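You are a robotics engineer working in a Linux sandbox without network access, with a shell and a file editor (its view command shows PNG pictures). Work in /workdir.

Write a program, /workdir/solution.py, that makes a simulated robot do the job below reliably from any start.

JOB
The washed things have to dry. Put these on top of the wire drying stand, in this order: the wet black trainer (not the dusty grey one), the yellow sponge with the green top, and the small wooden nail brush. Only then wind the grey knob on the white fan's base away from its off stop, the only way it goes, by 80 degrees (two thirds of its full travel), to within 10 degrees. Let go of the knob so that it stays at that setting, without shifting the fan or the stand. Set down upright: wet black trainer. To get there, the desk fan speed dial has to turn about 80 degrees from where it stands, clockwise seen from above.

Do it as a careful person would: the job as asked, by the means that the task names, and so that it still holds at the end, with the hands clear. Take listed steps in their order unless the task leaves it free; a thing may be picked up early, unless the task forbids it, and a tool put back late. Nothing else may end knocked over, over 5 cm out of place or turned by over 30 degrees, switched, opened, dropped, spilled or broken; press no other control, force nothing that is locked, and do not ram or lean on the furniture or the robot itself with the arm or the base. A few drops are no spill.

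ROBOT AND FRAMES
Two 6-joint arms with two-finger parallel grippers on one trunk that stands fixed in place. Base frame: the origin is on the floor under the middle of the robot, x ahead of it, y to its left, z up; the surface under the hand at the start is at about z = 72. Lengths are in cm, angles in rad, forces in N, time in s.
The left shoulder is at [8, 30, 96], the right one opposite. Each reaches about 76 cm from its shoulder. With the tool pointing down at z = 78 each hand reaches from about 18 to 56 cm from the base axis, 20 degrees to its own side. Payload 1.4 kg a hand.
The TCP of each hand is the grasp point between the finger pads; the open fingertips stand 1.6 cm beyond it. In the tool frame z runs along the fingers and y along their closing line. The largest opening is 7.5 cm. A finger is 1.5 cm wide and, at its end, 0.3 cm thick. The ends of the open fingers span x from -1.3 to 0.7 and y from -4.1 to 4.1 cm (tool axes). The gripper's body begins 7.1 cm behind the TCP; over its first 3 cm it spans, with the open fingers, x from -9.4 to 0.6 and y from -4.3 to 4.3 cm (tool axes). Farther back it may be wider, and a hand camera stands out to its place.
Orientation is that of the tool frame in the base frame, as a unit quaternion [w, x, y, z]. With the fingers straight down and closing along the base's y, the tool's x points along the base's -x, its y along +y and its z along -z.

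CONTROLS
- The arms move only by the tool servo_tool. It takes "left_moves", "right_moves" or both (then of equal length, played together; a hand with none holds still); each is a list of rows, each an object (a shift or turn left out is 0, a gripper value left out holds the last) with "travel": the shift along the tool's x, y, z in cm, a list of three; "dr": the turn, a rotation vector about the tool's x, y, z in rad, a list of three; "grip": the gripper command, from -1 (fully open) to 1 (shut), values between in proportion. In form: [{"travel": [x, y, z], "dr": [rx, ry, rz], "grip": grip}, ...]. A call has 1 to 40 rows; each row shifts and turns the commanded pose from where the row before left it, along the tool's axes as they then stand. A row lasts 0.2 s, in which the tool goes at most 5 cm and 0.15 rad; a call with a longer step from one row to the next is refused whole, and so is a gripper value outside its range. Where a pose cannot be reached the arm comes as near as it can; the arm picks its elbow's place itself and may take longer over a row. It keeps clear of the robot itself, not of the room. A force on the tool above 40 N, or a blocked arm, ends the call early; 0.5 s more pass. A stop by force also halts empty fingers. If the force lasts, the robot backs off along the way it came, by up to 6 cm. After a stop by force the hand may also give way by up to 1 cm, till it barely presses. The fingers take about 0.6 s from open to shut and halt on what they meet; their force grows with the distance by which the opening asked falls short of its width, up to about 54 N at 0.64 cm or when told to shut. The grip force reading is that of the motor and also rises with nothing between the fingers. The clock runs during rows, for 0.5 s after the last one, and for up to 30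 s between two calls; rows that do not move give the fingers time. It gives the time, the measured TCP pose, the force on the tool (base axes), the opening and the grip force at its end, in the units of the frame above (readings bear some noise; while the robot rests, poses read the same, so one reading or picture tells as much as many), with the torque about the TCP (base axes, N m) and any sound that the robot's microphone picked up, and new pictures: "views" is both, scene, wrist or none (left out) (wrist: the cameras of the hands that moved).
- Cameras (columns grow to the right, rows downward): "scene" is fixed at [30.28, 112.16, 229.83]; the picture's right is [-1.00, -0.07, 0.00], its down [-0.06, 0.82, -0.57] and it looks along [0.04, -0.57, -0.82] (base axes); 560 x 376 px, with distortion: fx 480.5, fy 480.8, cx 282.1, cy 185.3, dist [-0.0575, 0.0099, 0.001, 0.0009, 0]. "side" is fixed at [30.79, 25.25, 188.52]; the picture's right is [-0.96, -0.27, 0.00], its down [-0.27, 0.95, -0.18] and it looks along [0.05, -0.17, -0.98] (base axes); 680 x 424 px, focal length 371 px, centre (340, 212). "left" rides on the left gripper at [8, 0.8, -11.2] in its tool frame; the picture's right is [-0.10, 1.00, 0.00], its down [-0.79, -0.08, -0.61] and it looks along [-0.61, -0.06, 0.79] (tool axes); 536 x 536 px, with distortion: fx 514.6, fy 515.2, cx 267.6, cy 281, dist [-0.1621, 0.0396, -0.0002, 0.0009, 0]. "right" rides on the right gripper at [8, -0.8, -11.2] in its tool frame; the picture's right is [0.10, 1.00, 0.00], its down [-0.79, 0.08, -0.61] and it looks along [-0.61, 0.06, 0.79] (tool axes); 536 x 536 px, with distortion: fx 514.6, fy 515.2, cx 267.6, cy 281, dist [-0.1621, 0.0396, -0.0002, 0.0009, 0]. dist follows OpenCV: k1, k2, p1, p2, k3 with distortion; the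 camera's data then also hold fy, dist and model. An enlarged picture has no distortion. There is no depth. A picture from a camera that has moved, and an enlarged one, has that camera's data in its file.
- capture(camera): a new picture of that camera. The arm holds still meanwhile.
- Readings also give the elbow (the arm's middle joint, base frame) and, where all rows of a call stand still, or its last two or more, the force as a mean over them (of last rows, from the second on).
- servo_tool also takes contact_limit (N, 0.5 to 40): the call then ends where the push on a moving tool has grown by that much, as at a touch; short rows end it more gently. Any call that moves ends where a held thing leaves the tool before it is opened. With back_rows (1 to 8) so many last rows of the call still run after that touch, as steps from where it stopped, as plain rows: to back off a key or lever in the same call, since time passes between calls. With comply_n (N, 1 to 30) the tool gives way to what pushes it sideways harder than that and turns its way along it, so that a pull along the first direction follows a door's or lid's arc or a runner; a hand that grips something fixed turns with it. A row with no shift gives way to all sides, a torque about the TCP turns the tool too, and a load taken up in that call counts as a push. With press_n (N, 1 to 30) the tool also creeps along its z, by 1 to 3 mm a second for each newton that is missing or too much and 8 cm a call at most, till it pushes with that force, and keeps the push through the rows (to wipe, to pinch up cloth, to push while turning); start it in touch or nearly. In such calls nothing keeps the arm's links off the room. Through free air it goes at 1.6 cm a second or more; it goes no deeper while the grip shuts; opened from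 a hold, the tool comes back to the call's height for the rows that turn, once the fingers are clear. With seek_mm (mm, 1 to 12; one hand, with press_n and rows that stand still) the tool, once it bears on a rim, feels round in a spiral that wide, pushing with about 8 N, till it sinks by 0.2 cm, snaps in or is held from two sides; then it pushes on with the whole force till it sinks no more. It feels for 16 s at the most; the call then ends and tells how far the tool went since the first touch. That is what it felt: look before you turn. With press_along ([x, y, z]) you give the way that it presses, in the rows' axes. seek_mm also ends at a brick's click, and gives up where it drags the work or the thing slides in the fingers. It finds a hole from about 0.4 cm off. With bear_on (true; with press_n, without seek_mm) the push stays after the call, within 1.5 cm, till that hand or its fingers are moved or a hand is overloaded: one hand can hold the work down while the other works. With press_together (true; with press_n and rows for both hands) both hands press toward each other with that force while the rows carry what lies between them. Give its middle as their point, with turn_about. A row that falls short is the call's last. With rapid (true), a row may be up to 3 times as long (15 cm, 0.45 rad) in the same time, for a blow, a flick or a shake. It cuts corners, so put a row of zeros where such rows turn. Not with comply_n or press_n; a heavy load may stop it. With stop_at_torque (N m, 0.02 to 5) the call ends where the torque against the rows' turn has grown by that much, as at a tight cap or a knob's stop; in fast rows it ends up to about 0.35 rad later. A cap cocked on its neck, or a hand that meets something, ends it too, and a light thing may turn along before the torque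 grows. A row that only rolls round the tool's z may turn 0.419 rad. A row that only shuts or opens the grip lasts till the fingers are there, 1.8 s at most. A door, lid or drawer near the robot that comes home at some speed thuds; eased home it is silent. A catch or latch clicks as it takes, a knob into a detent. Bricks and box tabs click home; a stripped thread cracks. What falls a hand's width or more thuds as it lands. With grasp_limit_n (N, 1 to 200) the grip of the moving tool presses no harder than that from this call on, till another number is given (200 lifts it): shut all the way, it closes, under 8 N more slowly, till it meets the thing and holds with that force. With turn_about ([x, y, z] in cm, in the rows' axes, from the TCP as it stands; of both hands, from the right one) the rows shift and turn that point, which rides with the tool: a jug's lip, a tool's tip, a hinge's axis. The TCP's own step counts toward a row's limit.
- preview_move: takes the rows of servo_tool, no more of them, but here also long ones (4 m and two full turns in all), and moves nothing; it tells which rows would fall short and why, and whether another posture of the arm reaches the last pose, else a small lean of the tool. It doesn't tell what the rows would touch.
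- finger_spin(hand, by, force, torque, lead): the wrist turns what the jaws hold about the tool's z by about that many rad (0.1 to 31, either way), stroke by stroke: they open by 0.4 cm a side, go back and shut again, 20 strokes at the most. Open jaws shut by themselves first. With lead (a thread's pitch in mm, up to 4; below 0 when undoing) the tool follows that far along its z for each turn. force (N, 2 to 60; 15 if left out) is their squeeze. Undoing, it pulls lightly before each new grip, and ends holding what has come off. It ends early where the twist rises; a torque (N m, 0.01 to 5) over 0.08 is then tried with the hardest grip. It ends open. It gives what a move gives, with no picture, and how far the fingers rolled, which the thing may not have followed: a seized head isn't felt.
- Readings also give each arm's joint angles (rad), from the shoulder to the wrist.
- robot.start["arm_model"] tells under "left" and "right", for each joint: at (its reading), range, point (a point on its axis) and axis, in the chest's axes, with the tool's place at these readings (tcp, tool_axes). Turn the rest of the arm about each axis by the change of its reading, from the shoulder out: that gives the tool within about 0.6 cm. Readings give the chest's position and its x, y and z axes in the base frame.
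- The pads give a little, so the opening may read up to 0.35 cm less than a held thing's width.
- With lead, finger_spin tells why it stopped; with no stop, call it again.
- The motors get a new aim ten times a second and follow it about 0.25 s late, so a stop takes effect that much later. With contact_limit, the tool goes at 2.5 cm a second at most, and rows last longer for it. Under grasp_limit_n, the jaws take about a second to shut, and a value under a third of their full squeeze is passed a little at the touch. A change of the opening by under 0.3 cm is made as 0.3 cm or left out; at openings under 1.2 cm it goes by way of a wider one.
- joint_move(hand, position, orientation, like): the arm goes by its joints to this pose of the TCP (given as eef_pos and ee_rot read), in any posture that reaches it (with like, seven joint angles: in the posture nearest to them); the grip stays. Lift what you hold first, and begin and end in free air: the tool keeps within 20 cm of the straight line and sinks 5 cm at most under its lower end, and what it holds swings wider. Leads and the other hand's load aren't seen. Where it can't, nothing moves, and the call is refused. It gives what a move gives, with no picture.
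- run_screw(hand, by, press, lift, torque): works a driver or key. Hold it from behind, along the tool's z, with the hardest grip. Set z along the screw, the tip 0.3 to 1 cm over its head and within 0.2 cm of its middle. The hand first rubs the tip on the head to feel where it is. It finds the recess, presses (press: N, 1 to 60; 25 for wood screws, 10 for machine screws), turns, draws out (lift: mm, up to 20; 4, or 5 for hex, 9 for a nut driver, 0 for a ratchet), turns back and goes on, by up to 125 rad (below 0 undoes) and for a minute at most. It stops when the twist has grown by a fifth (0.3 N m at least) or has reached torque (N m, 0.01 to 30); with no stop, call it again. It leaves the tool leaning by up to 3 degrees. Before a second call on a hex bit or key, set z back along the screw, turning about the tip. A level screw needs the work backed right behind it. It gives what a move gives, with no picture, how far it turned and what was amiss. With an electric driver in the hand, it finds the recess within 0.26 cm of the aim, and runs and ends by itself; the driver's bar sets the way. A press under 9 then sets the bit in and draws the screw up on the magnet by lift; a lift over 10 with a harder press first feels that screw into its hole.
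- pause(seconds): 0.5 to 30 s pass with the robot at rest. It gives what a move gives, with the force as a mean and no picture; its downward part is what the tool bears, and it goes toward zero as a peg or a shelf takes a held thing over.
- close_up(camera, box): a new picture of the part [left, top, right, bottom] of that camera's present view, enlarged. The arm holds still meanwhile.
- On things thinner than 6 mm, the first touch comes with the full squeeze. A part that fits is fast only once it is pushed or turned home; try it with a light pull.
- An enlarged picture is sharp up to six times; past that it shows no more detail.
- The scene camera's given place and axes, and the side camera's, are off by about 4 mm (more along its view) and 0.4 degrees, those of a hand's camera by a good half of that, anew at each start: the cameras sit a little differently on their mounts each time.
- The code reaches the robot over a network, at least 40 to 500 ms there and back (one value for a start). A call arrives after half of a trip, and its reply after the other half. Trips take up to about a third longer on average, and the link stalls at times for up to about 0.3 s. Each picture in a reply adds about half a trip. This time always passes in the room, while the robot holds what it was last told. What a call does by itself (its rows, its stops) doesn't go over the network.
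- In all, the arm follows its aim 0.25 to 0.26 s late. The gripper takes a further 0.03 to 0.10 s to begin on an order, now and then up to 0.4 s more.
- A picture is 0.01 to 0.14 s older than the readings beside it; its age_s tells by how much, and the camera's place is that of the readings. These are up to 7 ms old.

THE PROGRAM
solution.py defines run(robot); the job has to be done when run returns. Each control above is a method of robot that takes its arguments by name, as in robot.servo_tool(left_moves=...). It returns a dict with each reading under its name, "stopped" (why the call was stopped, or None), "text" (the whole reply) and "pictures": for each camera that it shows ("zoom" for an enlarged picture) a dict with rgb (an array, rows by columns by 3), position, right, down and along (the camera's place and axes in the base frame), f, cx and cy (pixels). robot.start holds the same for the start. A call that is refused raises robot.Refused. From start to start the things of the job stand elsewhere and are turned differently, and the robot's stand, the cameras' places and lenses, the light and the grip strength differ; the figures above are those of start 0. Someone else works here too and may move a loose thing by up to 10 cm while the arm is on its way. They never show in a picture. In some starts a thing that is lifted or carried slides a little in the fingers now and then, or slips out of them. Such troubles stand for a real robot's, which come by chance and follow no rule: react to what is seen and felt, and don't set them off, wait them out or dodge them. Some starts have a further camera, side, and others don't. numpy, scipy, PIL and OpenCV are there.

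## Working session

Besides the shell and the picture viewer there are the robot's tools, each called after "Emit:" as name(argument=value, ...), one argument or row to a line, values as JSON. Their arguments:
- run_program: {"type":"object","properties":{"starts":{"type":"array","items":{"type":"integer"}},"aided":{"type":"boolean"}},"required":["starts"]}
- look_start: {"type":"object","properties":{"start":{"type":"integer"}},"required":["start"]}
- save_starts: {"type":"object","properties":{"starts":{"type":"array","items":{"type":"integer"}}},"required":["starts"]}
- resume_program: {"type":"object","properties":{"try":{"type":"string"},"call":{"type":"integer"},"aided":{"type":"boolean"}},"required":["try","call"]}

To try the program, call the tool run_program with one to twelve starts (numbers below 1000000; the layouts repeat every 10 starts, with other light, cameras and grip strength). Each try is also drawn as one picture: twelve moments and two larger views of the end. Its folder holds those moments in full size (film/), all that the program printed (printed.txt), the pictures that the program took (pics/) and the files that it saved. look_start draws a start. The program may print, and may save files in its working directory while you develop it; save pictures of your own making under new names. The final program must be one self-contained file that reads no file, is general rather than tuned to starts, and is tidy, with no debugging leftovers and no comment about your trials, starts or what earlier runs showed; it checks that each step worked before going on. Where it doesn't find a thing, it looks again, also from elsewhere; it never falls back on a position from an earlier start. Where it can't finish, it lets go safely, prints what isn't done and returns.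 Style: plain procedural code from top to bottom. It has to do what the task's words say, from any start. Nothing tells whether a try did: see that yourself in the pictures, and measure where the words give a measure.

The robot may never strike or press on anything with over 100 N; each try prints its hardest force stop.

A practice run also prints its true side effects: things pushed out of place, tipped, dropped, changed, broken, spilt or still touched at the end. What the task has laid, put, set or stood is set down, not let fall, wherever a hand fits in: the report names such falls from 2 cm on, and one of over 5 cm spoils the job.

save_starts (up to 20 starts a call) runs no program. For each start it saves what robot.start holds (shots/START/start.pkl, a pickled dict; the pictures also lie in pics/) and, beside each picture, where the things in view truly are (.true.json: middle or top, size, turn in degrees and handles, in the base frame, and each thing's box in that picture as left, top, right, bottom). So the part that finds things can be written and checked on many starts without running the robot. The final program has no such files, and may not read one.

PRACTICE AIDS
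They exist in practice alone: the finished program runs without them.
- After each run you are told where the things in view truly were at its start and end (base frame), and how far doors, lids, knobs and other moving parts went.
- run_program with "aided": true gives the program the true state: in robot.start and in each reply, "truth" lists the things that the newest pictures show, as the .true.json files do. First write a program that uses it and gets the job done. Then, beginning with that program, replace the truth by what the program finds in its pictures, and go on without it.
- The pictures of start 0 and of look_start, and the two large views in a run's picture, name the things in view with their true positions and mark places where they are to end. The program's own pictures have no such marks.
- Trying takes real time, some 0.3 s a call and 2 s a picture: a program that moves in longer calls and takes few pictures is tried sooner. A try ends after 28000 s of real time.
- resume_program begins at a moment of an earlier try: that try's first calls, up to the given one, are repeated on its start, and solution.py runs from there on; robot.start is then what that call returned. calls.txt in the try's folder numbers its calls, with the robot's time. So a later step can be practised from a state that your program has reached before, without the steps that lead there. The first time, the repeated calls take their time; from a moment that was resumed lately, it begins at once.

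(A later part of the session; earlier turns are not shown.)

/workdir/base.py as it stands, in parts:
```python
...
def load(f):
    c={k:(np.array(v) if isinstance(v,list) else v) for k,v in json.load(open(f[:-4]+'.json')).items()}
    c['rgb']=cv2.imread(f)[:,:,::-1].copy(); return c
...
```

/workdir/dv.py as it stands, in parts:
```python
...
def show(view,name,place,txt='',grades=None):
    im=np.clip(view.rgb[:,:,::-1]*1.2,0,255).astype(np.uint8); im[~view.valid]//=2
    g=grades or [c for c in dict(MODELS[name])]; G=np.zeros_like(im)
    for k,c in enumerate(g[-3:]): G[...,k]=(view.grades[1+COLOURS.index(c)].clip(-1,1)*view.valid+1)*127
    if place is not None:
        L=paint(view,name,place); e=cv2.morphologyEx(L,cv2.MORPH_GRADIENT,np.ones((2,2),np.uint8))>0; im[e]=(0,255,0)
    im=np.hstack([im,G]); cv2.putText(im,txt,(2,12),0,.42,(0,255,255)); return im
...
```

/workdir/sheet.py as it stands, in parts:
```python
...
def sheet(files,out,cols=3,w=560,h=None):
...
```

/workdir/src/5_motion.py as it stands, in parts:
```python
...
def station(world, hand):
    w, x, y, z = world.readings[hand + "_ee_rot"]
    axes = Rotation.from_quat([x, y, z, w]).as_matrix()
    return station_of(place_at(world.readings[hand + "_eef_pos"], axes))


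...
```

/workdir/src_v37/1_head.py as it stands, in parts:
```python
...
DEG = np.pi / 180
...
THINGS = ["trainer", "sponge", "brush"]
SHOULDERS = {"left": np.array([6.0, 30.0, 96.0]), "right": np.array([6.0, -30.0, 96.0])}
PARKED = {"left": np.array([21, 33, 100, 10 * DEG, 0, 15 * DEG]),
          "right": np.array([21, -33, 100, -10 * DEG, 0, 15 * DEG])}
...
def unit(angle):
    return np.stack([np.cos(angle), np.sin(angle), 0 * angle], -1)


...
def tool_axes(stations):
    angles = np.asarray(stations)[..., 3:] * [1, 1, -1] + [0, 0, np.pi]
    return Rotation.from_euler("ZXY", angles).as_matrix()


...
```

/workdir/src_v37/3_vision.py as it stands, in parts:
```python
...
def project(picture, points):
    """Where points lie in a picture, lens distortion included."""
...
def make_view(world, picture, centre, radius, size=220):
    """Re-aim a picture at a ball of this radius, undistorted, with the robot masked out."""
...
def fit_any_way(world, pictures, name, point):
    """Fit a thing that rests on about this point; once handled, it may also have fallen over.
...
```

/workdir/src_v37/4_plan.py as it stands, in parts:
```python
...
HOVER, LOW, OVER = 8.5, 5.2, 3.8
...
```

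View /workdir/runs/061_start1000/film.png

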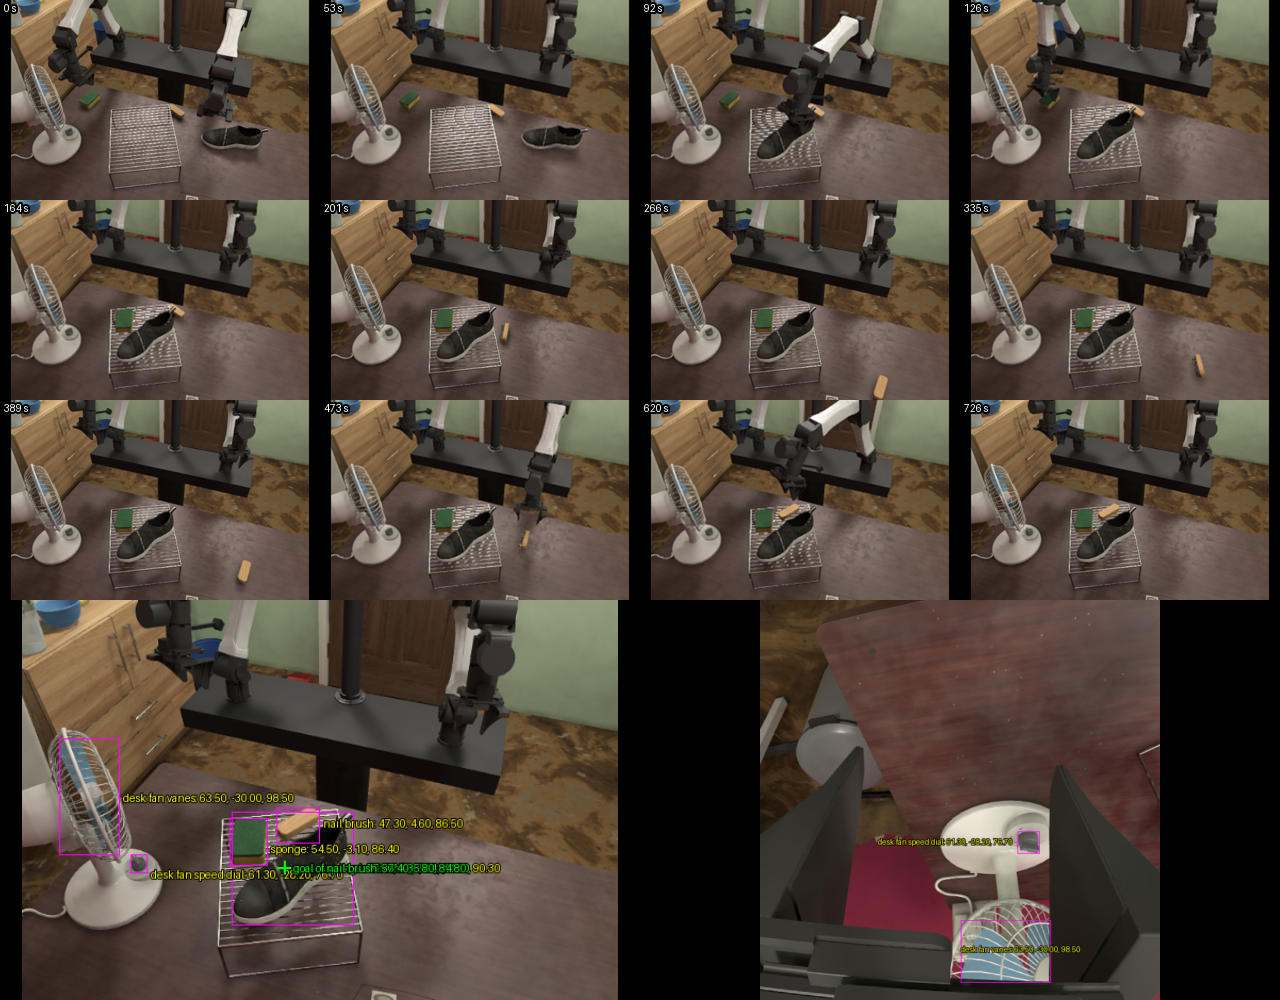

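```bash
cd /workdir; ls runs/061_start1000; ls runs/061_start1000/pics | wc -l; head -c 1500 runs/061_start1000/calls.txt; echo; cut -c1-110 runs/061_start1000/calls.txt | awk '{print $1,$2,$3,$4,$5,$6,$7}' | grep -v "servo" | head -120
```

```text
calls.txt
film
film.png
pics
printed.txt
solution.py
188
1 2.6 s servo_tool
2 5.2 s servo_tool
3 5.3 s capture
4 5.5 s capture
5 35.7 s close_up
6 35.8 s close_up
7 53.0 s servo_tool
8 57.6 s servo_tool
9 57.7 s capture
10 59.5 s servo_tool
11 60.5 s servo_tool
12 60.6 s capture
13 61.9 s servo_tool
14 63.7 s servo_tool
15 65.8 s servo_tool
16 69.4 s servo_tool
17 70.2 s servo_tool
18 72.1 s servo_tool
19 73.1 s servo_tool
20 79.4 s servo_tool
21 80.4 s servo_tool
22 80.5 s close_up
23 80.7 s close_up
24 85.8 s servo_tool
25 88.1 s servo_tool
26 88.9 s servo_tool
27 89.7 s servo_tool
28 90.5 s servo_tool
29 91.5 s servo_tool
30 93.4 s servo_tool
31 94.2 s servo_tool
32 96.2 s servo_tool
33 101.0 s servo_tool
34 101.1 s close_up
35 101.3 s close_up
36 111.6 s servo_tool
37 114.7 s servo_tool
38 114.8 s capture
39 116.3 s servo_tool
40 117.1 s servo_tool
41 117.2 s capture
42 118.6 s servo_tool
43 120.4 s servo_tool
44 120.5 s capture
45 126.0 s servo_tool
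46 126.2 s capture
47 128.8 s servo_tool
48 130.6 s servo_tool
49 136.9 s servo_tool
50 137.9 s servo_tool
51 138.0 s close_up
52 138.2 s close_up
53 143.6 s servo_tool
54 145.8 s servo_tool
55 146.6 s servo_tool
56 147.4 s servo_tool
57 148.5 s servo_tool
58 150.3 s servo_tool
59 155.5 s servo_tool
60 156.7 s servo_tool
61 159.0 s servo_tool
62 159.1 s capture
63 163.8 s servo_tool
64 163.8 s close_up
65 164.0 s close_up
66 171.8 s servo_tool
67 177.2 s servo_tool
68 178.0 s servo_tool
69 178.1 s capture
70 179.9 s servo_tool
71 180.8 s servo_tool
72 180.8 s capture
73 182.4 s ser
3 5.3 s capture   
4 5.5 s capture   
5 35.7 s close_up   
6 35.8 s close_up   
9 57.7 s capture   
12 60.6 s capture   
22 80.5 s close_up   
23 80.7 s close_up   
34 101.1 s close_up   
35 101.3 s close_up   
38 114.8 s capture   
41 117.2 s capture   
44 120.5 s capture   
46 126.2 s capture   
51 138.0 s close_up   
52 138.2 s close_up   
62 159.1 s capture   
64 163.8 s close_up   
65 164.0 s close_up   
69 178.1 s capture   
72 180.8 s capture   
81 200.8 s capture   
82 201.0 s capture   
85 214.9 s capture   
87 219.4 s close_up   
88 219.5 s close_up   
91 227.8 s capture   
94 230.8 s capture   
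110 266.4 s capture   
111 266.6 s capture   
114 284.4 s capture   
116 289.5 s close_up   
117 289.6 s close_up   
120 298.3 s capture   
123 301.1 s capture   
139 335.4 s capture   
140 335.6 s capture   
143 343.5 s capture   
145 346.6 s close_up   
146 346.8 s close_up   
149 352.5 s capture   
152 355.0 s capture   
168 388.7 s capture   
169 388.8 s capture   
172 398.7 s capture   
174 403.4 s close_up   
175 403.6 s close_up   
178 411.9 s capture   
181 414.5 s capture   
197 447.5 s capture   
198 447.6 s capture   
201 459.7 s capture   
203 465.0 s close_up   
204 465.2 s close_up   
207 473.4 s capture   
210 476.1 s capture   
226 509.8 s capture   
227 510.0 s capture   
230 520.1 s capture   
232 524.8 s close_up   
233 524.9 s close_up   
236 533.2 s capture   
239 535.8 s capture   
251 557.7 s capture   
252 557.9 s capture   
255 566.8 s capture   
257 571.0 s close_up   
258 571.1 s close_up   
261 581.3 s capture   
264 584.2 s capture   
273 603.9 s close_up   
274 604.1 s close_up   
285 620.5 s capture   
287 624.8 s close_up   
288 625.0 s close_up   
289 625.5 s close_up   
290 625.7 s close_up   
291 626.3 s close_up   
292 626.5 s close_up   
293 627.0 s close_up   
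294 627.1 s close_up   
298 633.4 s capture   
299 633.9 s capture   
300 634.0 s close_up   
304 647.7 s capture   
308 653.4 s capture   
309 653.6 s close_up   
336 713.2 s capture   
337 713.6 s capture   
338 713.8 s close_up   
```

```bash
cd /workdir && ls runs/061_start1000/pics | grep png | tr '\n' ' '; cat x_res.py; sed -n 66,112p runs/061_start1000/calls.txt | tr '\n' ';'
```

```text
000_left.png 000_right.png 000_scene.png 000_side.png 004_scene.png 005_side.png 006_zoom.png 008_zoom.png 012_left.png 016_left.png 029_zoom.png 030_zoom.png 044_zoom.png 045_zoom.png 049_right.png 052_right.png 056_right.png 059_right.png 065_zoom.png 066_zoom.png 078_right.png 081_zoom.png 082_zoom.png 087_left.png 090_left.png 101_scene.png 102_side.png 106_left.png 108_zoom.png 109_zoom.png 113_left.png 116_left.png 135_scene.png 136_side.png 140_left.png 142_zoom.png 143_zoom.png 147_left.png 150_left.png 168_scene.png 169_side.png 172_left.png 174_zoom.png 175_zoom.png 178_left.png 182_left.png 199_scene.png 200_side.png 203_left.png 205_zoom.png 206_zoom.png 210_left.png 213_left.png 230_scene.png 231_side.png 234_left.png 236_zoom.png 237_zoom.png 241_left.png 244_left.png 261_scene.png 262_side.png 265_left.png 267_zoom.png 268_zoom.png 271_left.png 274_left.png 287_scene.png 288_side.png 291_left.png 293_zoom.png 294_zoom.png 297_left.png 300_left.png 310_zoom.png 311_zoom.png 323_left.png 325_zoom.png 326_zoom.png 327_zoom.png 328_zoom.png 329_zoom.png 330_zoom.png 331_zoom.png 332_zoom.png 336_right.png 337_right.png 338_zoom.png 342_right.png 347_right.png 348_zoom.png 376_right.png 377_right.png 378_zoom.png # resume harness: re-find everything, then put NAME on the stand
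def run(robot):
    st=robot.start
    world = SimpleNamespace(robot=robot, readings=st, places={}, held=None, handled=set(), failed={hand: [] for hand in SHOULDERS})
    st['pictures']={c:call(world,'capture',camera=c)['pictures'][c] for c in('scene','side')}
    world.readings=st
    for n in ('fan','stand'): world.places[n]=_true(n)
    for hand in PARKED: move(world, hand, [raised(station(world, hand), 7)])
    for n in THINGS: world.handled.add(n); find(world,[n])
    for name in THINGS:
        if not is_on_stand(world,name): put_on_stand(world,name); break
66 171.8 s servo_tool;67 177.2 s servo_tool;68 178.0 s servo_tool;69 178.1 s capture;70 179.9 s servo_tool;71 180.8 s servo_tool;72 180.8 s capture;73 182.4 s servo_tool;74 184.6 s servo_tool;75 186.7 s servo_tool;76 189.3 s servo_tool;77 191.1 s servo_tool;78 195.2 s servo_tool;79 196.0 s servo_tool;80 200.7 s servo_tool;81 200.8 s capture;82 201.0 s capture;83 212.1 s servo_tool;84 214.8 s servo_tool;85 214.9 s capture;86 219.2 s servo_tool;87 219.4 s close_up;88 219.5 s close_up;89 224.1 s servo_tool;90 227.7 s servo_tool;91 227.8 s capture;92 229.7 s servo_tool;93 230.7 s servo_tool;94 230.8 s capture;95 232.5 s servo_tool;96 234.7 s servo_tool;97 236.8 s servo_tool;98 239.2 s servo_tool;99 241.0 s servo_tool;100 242.1 s servo_tool;101 247.3 s servo_tool;102 248.3 s servo_tool;103 252.9 s servo_tool;104 255.1 s servo_tool;105 256.1 s servo_tool;106 257.9 s servo_tool;107 258.7 s servo_tool;108 261.8 s servo_tool;109 266.2 s servo_tool;110 266.4 s capture;111 266.6 s capture;112 281.2 s servo_tool;
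```

```bash
cd /workdir && python3 - <<'EOF'
import cv2,numpy as np
d='runs/061_start1000/pics/'
rows=[('087_left','090_left',None,None),('106_left','108_zoom','109_zoom','116_left'),('140_left','142_zoom','143_zoom','150_left'),('172_left','174_zoom','175_zoom','182_left'),('203_left','205_zoom','206_zoom','213_left'),('234_left','236_zoom','237_zoom','244_left'),('265_left','267_zoom','268_zoom','274_left'),('291_left','293_zoom','294_zoom','300_left')]
def L(n):
    if not n: return np.zeros((200,200,3),np.uint8)
    im=cv2.imread(d+n+'.png'); im=cv2.resize(im,(200,200),interpolation=cv2.INTER_AREA); cv2.putText(im,n,(2,12),0,.45,(0,255,255)); return im
R=[np.hstack([L(n) for n in r]) for r in rows]
cv2.imwrite('v/a.png',np.hstack([np.vstack(R[:4]),np.vstack(R[4:])]))
EOF
```

```text
(no output)
```

View /workdir/v/a.png

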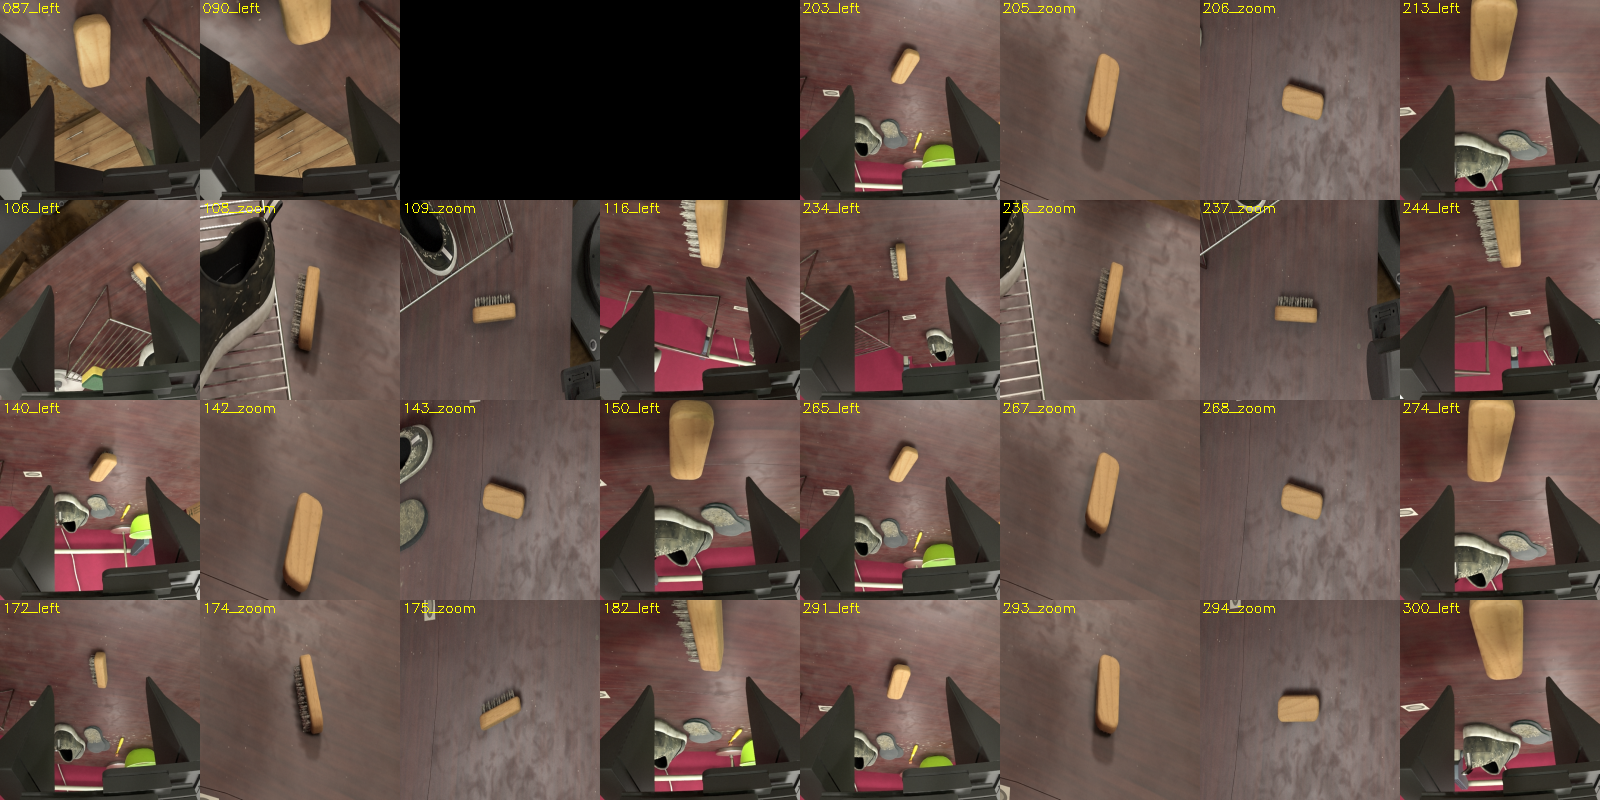

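```bash
cd /workdir && cat runs/061_start1000/pics/140_left.json | head -c 1500; echo; ls t3*.py; grep -l "RESTING\|roll" t*.py
```

```text
{"position": [25.58, 36.28, 98.03], "right": [-0.1856, 0.9815, 0.046], "down": [0.3883, 0.0302, 0.921], "along": [0.9026, 0.1888, -0.3867], "f": 514.6, "cx": 267.6, "cy": 281.0, "fy": 515.2, "dist": [-0.1621, 0.0396, -0.0002, 0.0009, 0], "model": "radial", "age_s": 0.023}
t3.py
t30.py
t31.py
t32.py
t33.py
t34.py
t35.py
t36.py
t37.py
t38.py
t39.py
t28.py
t31.py
t32.py
tg.py
```

```bash
cd /workdir && cat t31.py; echo ------; cat t32.py; echo -----; cat t28.py; cat x_slip.py; cat x_roll.py; grep -l "brush.*RIGHTING" runs/*/log.txt
```

```text
exec(open('dv.py').read())
np.set_printoptions(suppress=True,precision=1)
ims=[]; C={}
for a in sys.argv[1:]:
    run,i=a.split(':'); R=C.get(run) or records(run); C[run]=R; e=R[int(i)]; p=e['pic']; w=e['w']; w.handled=set(THINGS); w.places.pop('brush',0)
    t=e['T']['nail brush']; c=np.array(t['centre']); foot=np.array([*c[:2],72 if c[2]<80 else 84.8]); v=make_view(w,p,c,14)
    P,q=fit_any_way(w,[p],'brush',foot); roll=np.arccos(P[2,2].clip(-1,1))/DEG
    ims.append(show(v,'brush',P,'%s %s %d>%d %.2f'%(a[4:],e['camera'][:2],t['tilt'],roll,q),['table','bristle','wood']))
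sheet(ims,'v/a.png',4,440,220)
------
exec(open('dv.py').read())
np.set_printoptions(suppress=True,precision=2)
import re
g_new=grade_colours
def g_old(w,v,rgb):
    g=g_new(w,v,rgb); g['bristle']=0.3*np.clip((-v.light-.4)/.25,-1,1); return g
D={}; wrong=0; n=0
for run in sorted(glob.glob('runs/041*')+glob.glob('runs/038*')):
    R=records(run[5:])
    for i,e in enumerate(R):
        w=e['w']; t=e['T'].get('nail brush')
        if 'brush' not in w.places or not t or t['tilt']>5 or (e['key']!='zoom' and e['camera'] not in SHOULDERS): continue
        P=w.places['brush']; Q=true_place(e['T'],'brush')
        if np.linalg.norm((P-Q)[:3,3])>3: continue
        px=project(e['pic'],middle_of('brush',Q)); H,W=e['pic']['rgb'].shape[:2]
        hand=e['camera'] in SHOULDERS
        if hand:
            if np.linalg.norm(station(w,e['camera'])[:3]-Q[:3,3])>16: continue
        elif abs(px-[W/2,H/2]).max()>40: continue
        out=[]
        for g in (g_old,g_new):
            grade_colours=g; out.append(fit_near(w,'brush',P,[e['pic']],(1,1,.6,0,0,.1) if hand else (1.5,1.5,0,0,0,.15)))
        k=('hand' if hand else e['camera'],Q[2,3]>80)
        w.handled=set(THINGS); roll=0
        if hand:
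            A,q=fit_any_way(w,[e['pic']],'brush',Q[:3,3]); roll=A[2,2]<.8
        D.setdefault(k,[]).append([np.linalg.norm((out[0][0]-out[1][0])[:3,3]),out[0][1],out[1][1],*[np.linalg.norm((o[0]-Q)[:3,3]) for o in out],roll])
for k,v in D.items(): v=np.array(v); print(k,len(v),'mean',v.mean(0),'maxdiff %.2f'%v[:,0].max(),'minq',v[:,1:3].min(0))
-----
# tilt refit of the trainer from the fixed cameras
exec(open('dv.py').read())
import re
for d in sorted(sum([glob.glob('runs/%s*/log.txt'%a) for a in sys.argv[1:]],[])):
    L=open(d).read(); R=records(d.split('/')[1])
    for i in [int(a) for a in re.findall(r'fit trainer #(\d+) q',L)][:3]:
        e=R[i]; w=e['w']
        if e['camera'] in SHOULDERS or R[i-1]['key']!='zoom' or e['T']['wet trainer']['centre'][2]>85: continue
        o=[]
        for pics in ([R[i-1]['pic'],e['pic']],[R[i-1]['pic']]):
            P,q=fit_near(w,'trainer',w.places['trainer'],pics,(1.5,1.5,0,0,0,.15))
            Q,r=fit_near(w,'trainer',P,pics,(1.5,1.5,0,.1,.1,.15))
            o.append('q %.2f -> %.2f pitch %3.0f roll %3.0f collar %s'%(q,r,Q[2,0]/DEG,Q[2,1]/DEG,(apply(Q,[-5.7,0,5.8])-apply(P,[-5.7,0,5.8])).round(1)))
        print(d[5:17],i,e['T']['wet trainer']['tilt'],' | '.join(o))
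# emulate one slip-out: thing and share of the carry chosen by the network delay / start picture
_set_down=set_on_stand; _SL={}
def set_on_stand(world,spot):
    held=world.held
    if not _SL:
        rng=np.random.default_rng(int(world.robot.start['pictures']['scene']['rgb'].sum())); _SL.update(name=SLIP or THINGS[rng.integers(3)],share=rng.uniform(.1,.9),done=False)
    if held.name==_SL['name'] and not _SL['done']:
        _SL['done']=True; hand=held.hand
        balls=np.vstack([hand_balls(world.readings[hand+'_grip_width']),load_balls(held,SAG[held.name])])
        path=route([station(world,hand),*plan_path(world,hand,raised(spot.station,SAG[held.name]+3.7),balls)],2.0)
        move(world,hand,list(path[1:max(2,int(len(path)*_SL['share']))]),2.5)
        set_fingers(world,hand,held.width+1.5); call(world,'pause',seconds=1); set_fingers(world,hand,0)
        t=_T[_KEY[held.name]]; print('SLIP',held.name,'%.2f'%_SL['share'],_st(station(world,hand)),'->',t['centre'],t.get('tilt',''),t.get('top_z',''))
        log('SLIP')
        if not still_held(world): return False
    return _set_down(world,spot)
def set_knob(world,by): pass
SLIP=None

_bg=block_grips
def block_grips(name,place):
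    for g in _bg(name,place):
        if abs(g.station[4])>17*DEG: g.merit+=9
        yield g
def set_knob(world,by): pass
runs/044_start137/log.txt
runs/047_start137/log.txt
runs/050_start122/log.txt
runs/051_start137/log.txt
runs/053_start122/log.txt
runs/056_start122/log.txt
```

```bash
cd /workdir && cat > bset.py <<'EOF'
# brush orientation set: hand pictures with the brush in view
exec(open('dv.py').read())
def from_json(run,n,hand='left'):
    p=json.load(open(f'runs/{run}/pics/{n}.json')); p={k:(np.array(v) if isinstance(v,list) else v) for k,v in p.items()}
    p['rgb']=cv2.imread(f'runs/{run}/pics/{n}.png')[:,:,::-1].copy()
    s=1 if hand=='left' else -1
    Ct=np.array([[-.10*s,1,0],[-.79,-.08*s,-.61],[-.61,-.06*s,.79]]); C=np.array([p['right'],p['down'],p['along']])
    R=Rotation.from_matrix(C.T@Ct).as_matrix(); pos=p['position']-R@[8,.8*s,-11.2]
    r={}
    for h in SHOULDERS:
        at=PARKED[h]; M=R if h==hand else tool_axes(at); x,y,z,w=Rotation.from_matrix(M).as_quat()
        r.update({h+'_ee_rot':[w,x,y,z],h+'_eef_pos':pos if h==hand else at[:3],h+'_grip_width':7.5})
    return p,SimpleNamespace(readings=r,places={},held=None,handled=set(THINGS))
S=[]
for n,px,tilt in [('106',(143,76),90),('140',(103,66),0),('172',(100,70),90),('203',(105,66),0),('234',(101,62),90),('265',(104,63),0),('291',(99,82),0)]:
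    p,w=from_json('061_start1000',n+'_left'); u=(np.array(px)*2.68-[p['cx'],p['cy']])/p['f']; ray=p['along']+u[0]*p['right']+u[1]*p['down']
    c=p['position']+ray*(74.5-p['position'][2])/ray[2]
    S.append(dict(tag='1000:'+n,pic=p,w=w,c=c,tilt=tilt))
for d in sorted(glob.glob('runs/0[3-6]*/rec.pkl')):
    run=d.split('/')[1]
    try: R=pickle.load(open(d,'rb'))
    except Exception as x: continue
    for i,e in enumerate(R):
        t=e['T'].get('nail brush')
        if e['camera'] not in SHOULDERS or e['key']=='zoom' or not t or e['held']: continue
        c=np.array(t['centre']); p=e['pic']; dist=np.linalg.norm(c-p['position']); px=project(p,c)
        if not(26<dist<52 and (c-p['position'])@p['along']>.8*dist and 40<px[0]<500 and 30<px[1]<300): continue
        p['rgb']=cv2.imdecode(p['jpg'],1); w=SimpleNamespace(readings=e['r'],places={k:v for k,v in e['places'].items() if k!='brush'},held=None,handled=set(THINGS))
        v=make_view(w,p,c,3)
        if not v or v.valid.mean()<.9: continue
        del p['jpg']; S.append(dict(tag=run[:3]+run[9:]+':%d'%i,pic=p,w=w,c=c,tilt=t['tilt']))
pickle.dump(S,open('bset.pkl','wb'))
import collections; print(len(S),collections.Counter((round(s['tilt']/45)*45,s['c'][2]>80) for s in S))
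EOF
export OMP_NUM_THREADS=1 OPENBLAS_NUM_THREADS=1; time python3 bset.py; ls -la bset.pkl
```

```text
83 Counter({(0, np.False_): 46, (180, np.False_): 32, (90, np.False_): 5})
-rw-r--r-- 1 agent agent 71692873 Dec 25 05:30 bset.pkl
real	0m42.884s
user	0m40.833s
sys	0m1.054s
```

```bash
cd /workdir && cat > t41.py <<'EOF'
exec(open('dv.py').read())
import os
if os.path.exists('patch.py') and 'nopatch' not in sys.argv: exec(open('patch.py').read())
S=pickle.load(open('bset.pkl','rb')); ims=[]; bad=0; out=[]
for s in S:
    w=s['w']; foot=np.array([*s['c'][:2],72.]); v=make_view(w,s['pic'],s['c'],14)
    P,q=fit_any_way(w,[s['pic']],'brush',foot); roll=np.arccos(P[2,2].clip(-1,1))/DEG
    wrong=abs(roll-s['tilt'])>40; bad+=wrong
    if wrong or s['tag'].startswith('1000'): ims.append(show(v,'brush',P,'%s %d>%d %.2f'%(s['tag'],s['tilt'],roll,q),['table','bristle','wood']))
    out.append((s['tag'],s['tilt'],round(roll),round(q,2))) if wrong else 0
print(bad,len(S),out)
sheet(ims[:24],'v/a.png',4,440,220)
EOF
export OMP_NUM_THREADS=1 OPENBLAS_NUM_THREADS=1; rm -f patch.py; time python3 t41.py
```

```text
25 83 [('1000:140', 0, 90, np.float64(0.72)), ('1000:203', 0, 90, np.float64(0.88)), ('031104:15', 0, 90, np.float64(0.47)), ('031104:16', 0, 90, np.float64(0.42)), ('038104:10', 0, 90, np.float64(0.5)), ('038104:11', 0, 90, np.float64(0.41)), ('038114:16', 0, 90, np.float64(0.75)), ('041114:10', 0, 90, np.float64(0.49)), ('041124:10', 0, 90, np.float64(0.46)), ('041124:11', 0, 90, np.float64(0.41)), ('041125:23', 0, 90, np.float64(0.61)), ('043134:10', 0, 90, np.float64(0.49)), ('043134:11', 0, 90, np.float64(0.41)), ('043134:23', 71, 0, np.float64(0.75)), ('043139:29', 0, 90, np.float64(0.38)), ('057141:5', 0, 180, np.float64(0.0)), ('059144:10', 0, 90, np.float64(0.5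)), ('059144:11', 0, 90, np.float64(0.42)), ('059151:5', 0, 180, np.float64(0.0)), ('059154:10', 0, 90, np.float64(0.47)), ('059154:11', 0, 90, np.float64(0.38)), ('060164:9', 0, 90, np.float64(0.51)), ('060164:11', 0, 90, np.float64(0.34)), ('060164:12', 0, 90, np.float64(0.13)), ('060165:12', 0, 90, np.float64(0.58))]
real	0m46.018s
user	0m45.515s
sys	0m0.437s
```

View /workdir/v/a.png

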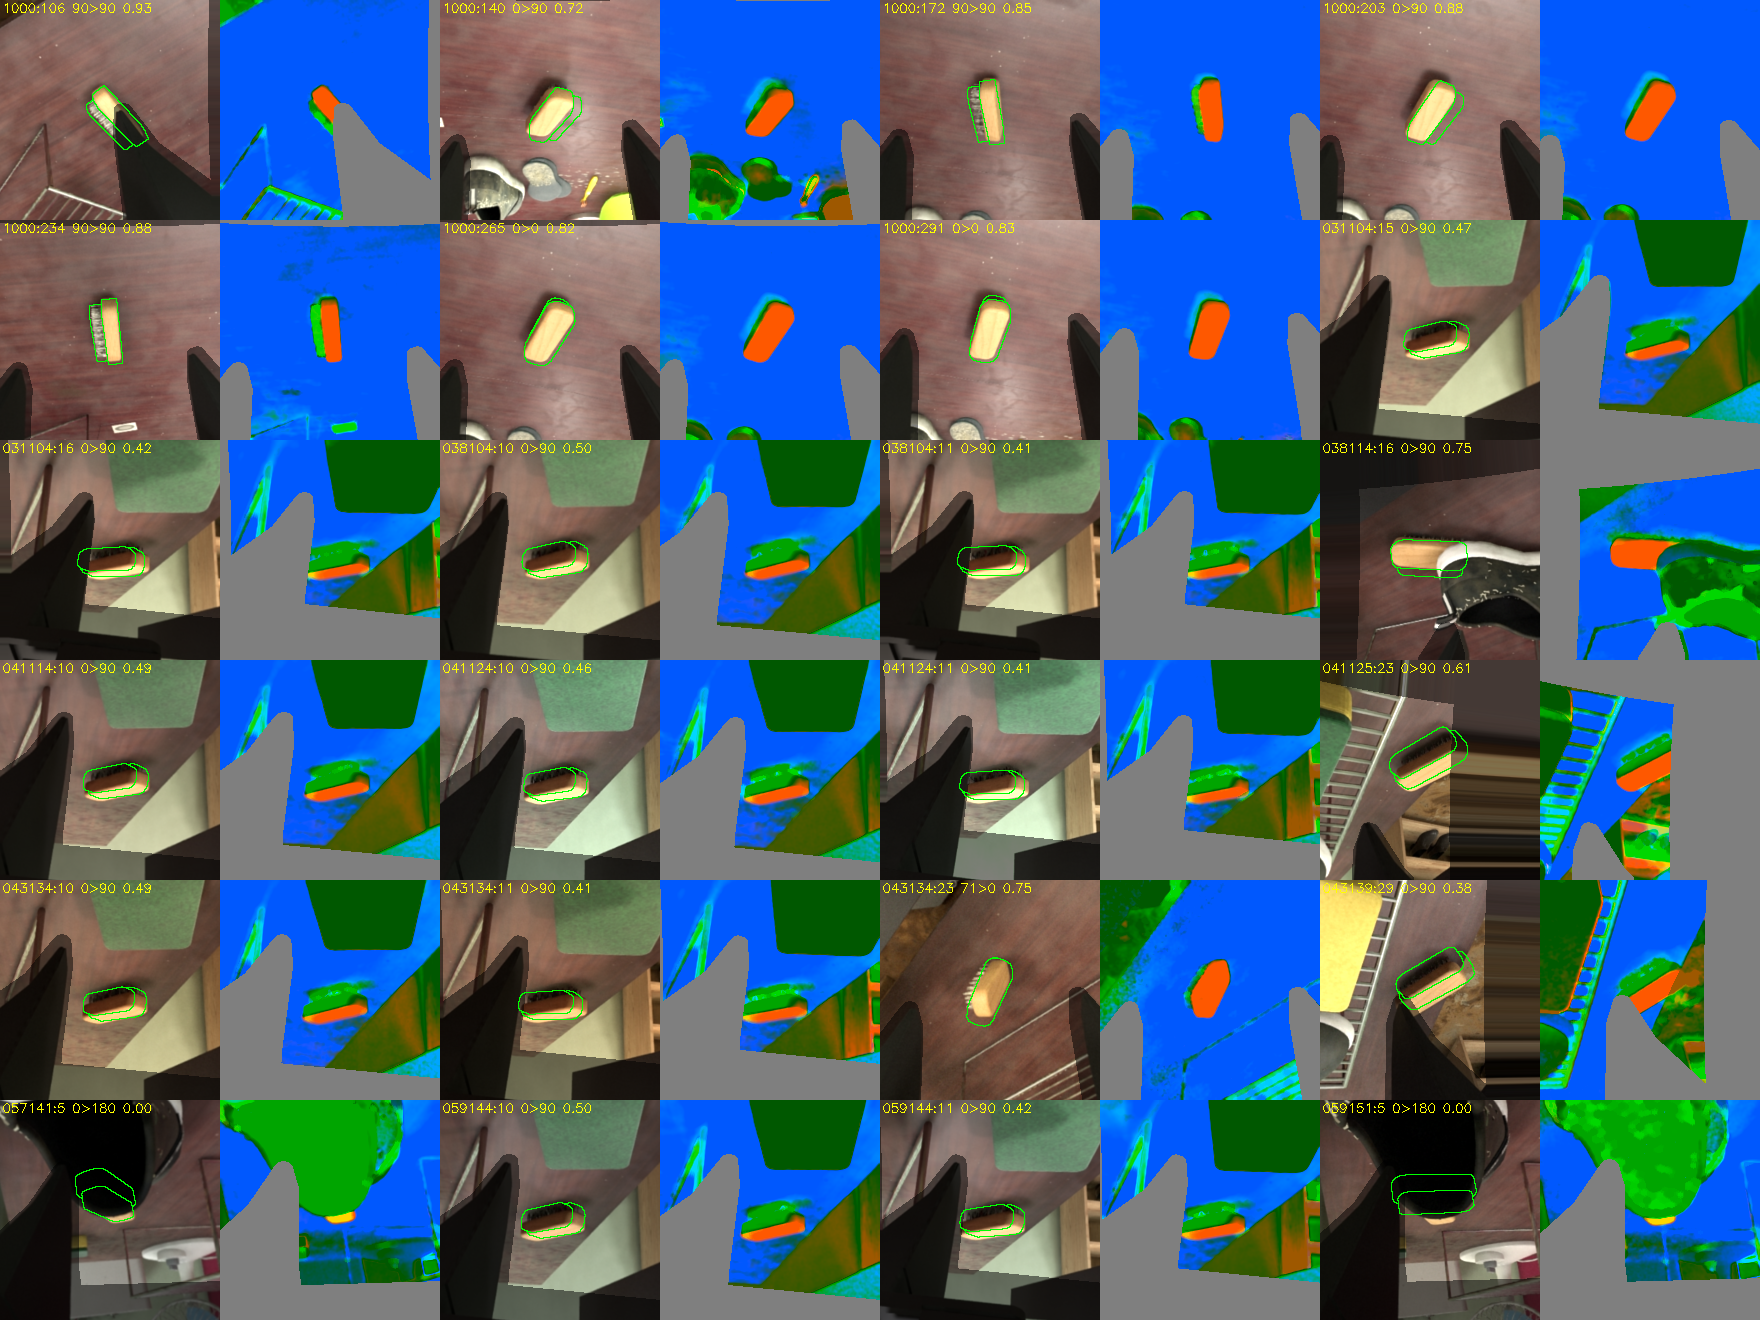

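```bash
cd /workdir && python3 - <<'EOF'
s=open('bset.py').read()
a=s.index("for n,px,tilt in"); b=s.index("for d in sorted")
s=s[:a]+'''for n,tilt in [('087',0),('113',90),('147',0),('178',90),('210',0),('241',90),('271',0),('297',0)]:
    p,w=from_json('061_start1000',n+'_left'); at=station(w,'left'); c=at[:3]+1.6*(HOVER-LOW)*np.tan(at[5])*unit(at[3]); c[2]=73.7
    S.append(dict(tag='1000:'+n,pic=p,w=w,c=c,tilt=tilt))
'''+s[b:]
s=s.replace("if not(26<dist<52 and (c-p['position'])@p['along']>.8*dist and 40<px[0]<500 and 30<px[1]<300): continue",
"at=station(SimpleNamespace(readings=e['r']),e['camera'])\n        if not(7.7<at[2]-c[2]<11.5 and np.linalg.norm((at[:3]-c)[:2])<7.5 and 'brush' in e['places'] and np.linalg.norm(e['places']['brush'][:3,3]-c)<5): continue")
s=s.replace("v.valid.mean()<.9","v.valid.mean()<.7").replace('bset.pkl','bset2.pkl').replace("runs/0[3-6]*","runs/0[4-6]*")
open('bset2.py','w').write(s)
EOF
export OMP_NUM_THREADS=1 OPENBLAS_NUM_THREADS=1; python3 bset2.py; sed -i "s/open('bset.pkl'/open(sys.argv[1]/; s/foot=np.array(\[\*s\['c'\]\[:2\],72.\])/foot=np.array([*(s['c'][:2]+rng.normal(0,1,2)),72. if s['c'][2]<80 else 84.8])/; s/^S=pickle/rng=np.random.default_rng(0); S=pickle/" t41.py; time python3 t41.py bset2.pkl
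```

```text
124 Counter({(0, np.False_): 63, (0, np.True_): 45, (180, np.False_): 9, (90, np.False_): 4, (180, np.True_): 2, (90, np.True_): 1})
5 124 [('041113:23', 0, 90, np.float64(0.24)), ('041114:28', 0, 90, np.float64(0.49)), ('057146:36', 0, 90, np.float64(0.86)), ('059156:24', 0, 90, np.float64(0.68)), ('060160:17', 0, 90, np.float64(0.74))]
real	1m8.517s
user	1m7.837s
sys	0m0.661s
```

View /workdir/v/a.png

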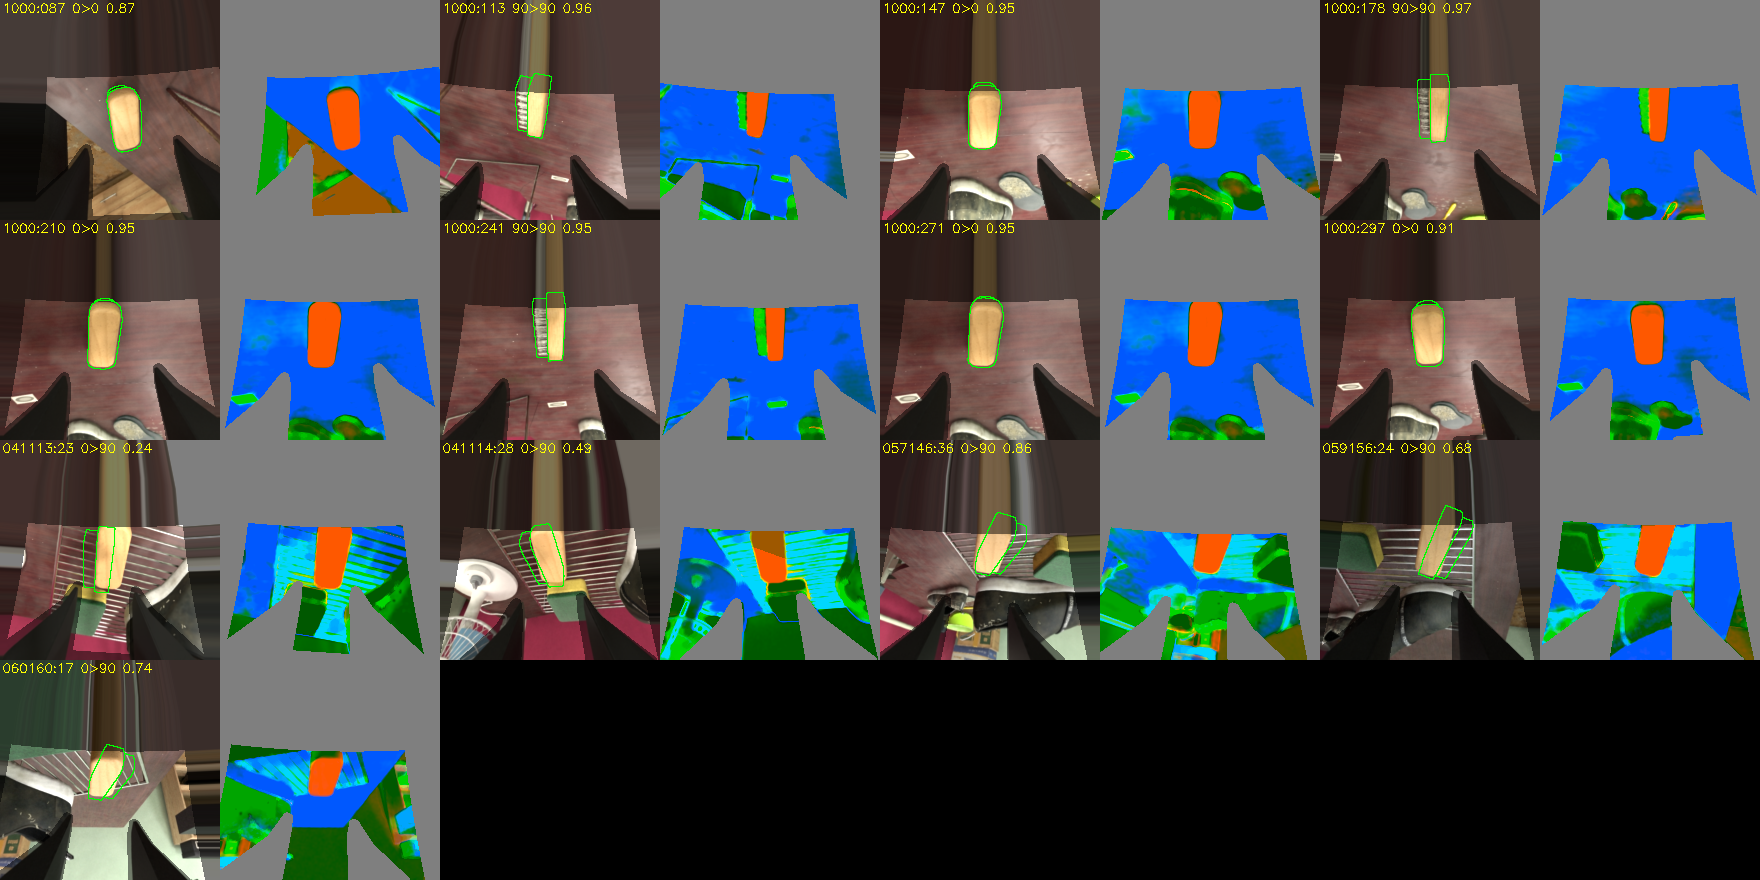

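```bash
cd /workdir && cat > patch.py <<'EOF'
_g=grade_colours
def grade_colours(w,v,rgb):
    g=_g(w,v,rgb)
    dark=0.3*np.clip((-v.light-.4)/.25,-1,1)
    g['bristle']=np.maximum(dark,np.minimum(g['bristle'],K-g['table']))
    return g
import os
K=float(os.environ.get('K',0.4))
EOF
export OMP_NUM_THREADS=1 OPENBLAS_NUM_THREADS=1; (K=0.4 python3 t41.py bset2.pkl; K=0.4 python3 t41.py bset.pkl) > o1.txt & (K=0 python3 t41.py bset.pkl; K=0 python3 t41.py bset2.pkl) > o2.txt; wait; cat o1.txt o2.txt | sed 's/np.float64//g'
```

```text
0 124 []
25 83 [('1000:140', 0, 90, (0.72)), ('1000:203', 0, 90, (0.87)), ('031104:15', 0, 90, (0.47)), ('031104:16', 0, 90, (0.42)), ('038104:10', 0, 90, (0.49)), ('038104:11', 0, 90, (0.42)), ('038114:16', 0, 90, (0.75)), ('041114:10', 0, 90, (0.5)), ('041124:10', 0, 90, (0.46)), ('041124:11', 0, 90, (0.4)), ('041125:23', 0, 90, (0.6)), ('043134:10', 0, 90, (0.48)), ('043134:11', 0, 90, (0.41)), ('043134:23', 71, 0, (0.75)), ('043139:29', 0, 90, (0.37)), ('057141:5', 0, 180, (0.0)), ('059144:10', 0, 90, (0.54)), ('059144:11', 0, 90, (0.41)), ('059151:5', 0, 180, (0.0)), ('059154:10', 0, 90, (0.47)), ('059154:11', 0, 90, (0.38)), ('060164:9', 0, 90, (0.53)), ('060164:11', 0, 90, (0.36)), ('060164:12', 0, 90, (0.14)), ('060165:12', 0, 90, (0.57))]
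25 83 [('1000:140', 0, 90, (0.72)), ('1000:203', 0, 90, (0.87)), ('031104:15', 0, 90, (0.47)), ('031104:16', 0, 90, (0.42)), ('038104:10', 0, 90, (0.49)), ('038104:11', 0, 90, (0.42)), ('038114:16', 0, 90, (0.75)), ('041114:10', 0, 90, (0.49)), ('041124:10', 0, 90, (0.45)), ('041124:11', 0, 90, (0.4)), ('041125:23', 0, 90, (0.6)), ('043134:10', 0, 90, (0.48)), ('043134:11', 0, 90, (0.41)), ('043134:23', 71, 0, (0.75)), ('043139:29', 0, 90, (0.37)), ('057141:5', 0, 180, (0.0)), ('059144:10', 0, 90, (0.52)), ('059144:11', 0, 90, (0.41)), ('059151:5', 0, 180, (0.0)), ('059154:10', 0, 90, (0.48)), ('059154:11', 0, 90, (0.38)), ('060164:9', 0, 90, (0.53)), ('060164:11', 0, 90, (0.36)), ('060164:12', 0, 90, (0.14)), ('060165:12', 0, 90, (0.57))]
1 124 [('041122:28', 180, 0, (0.0))]
```

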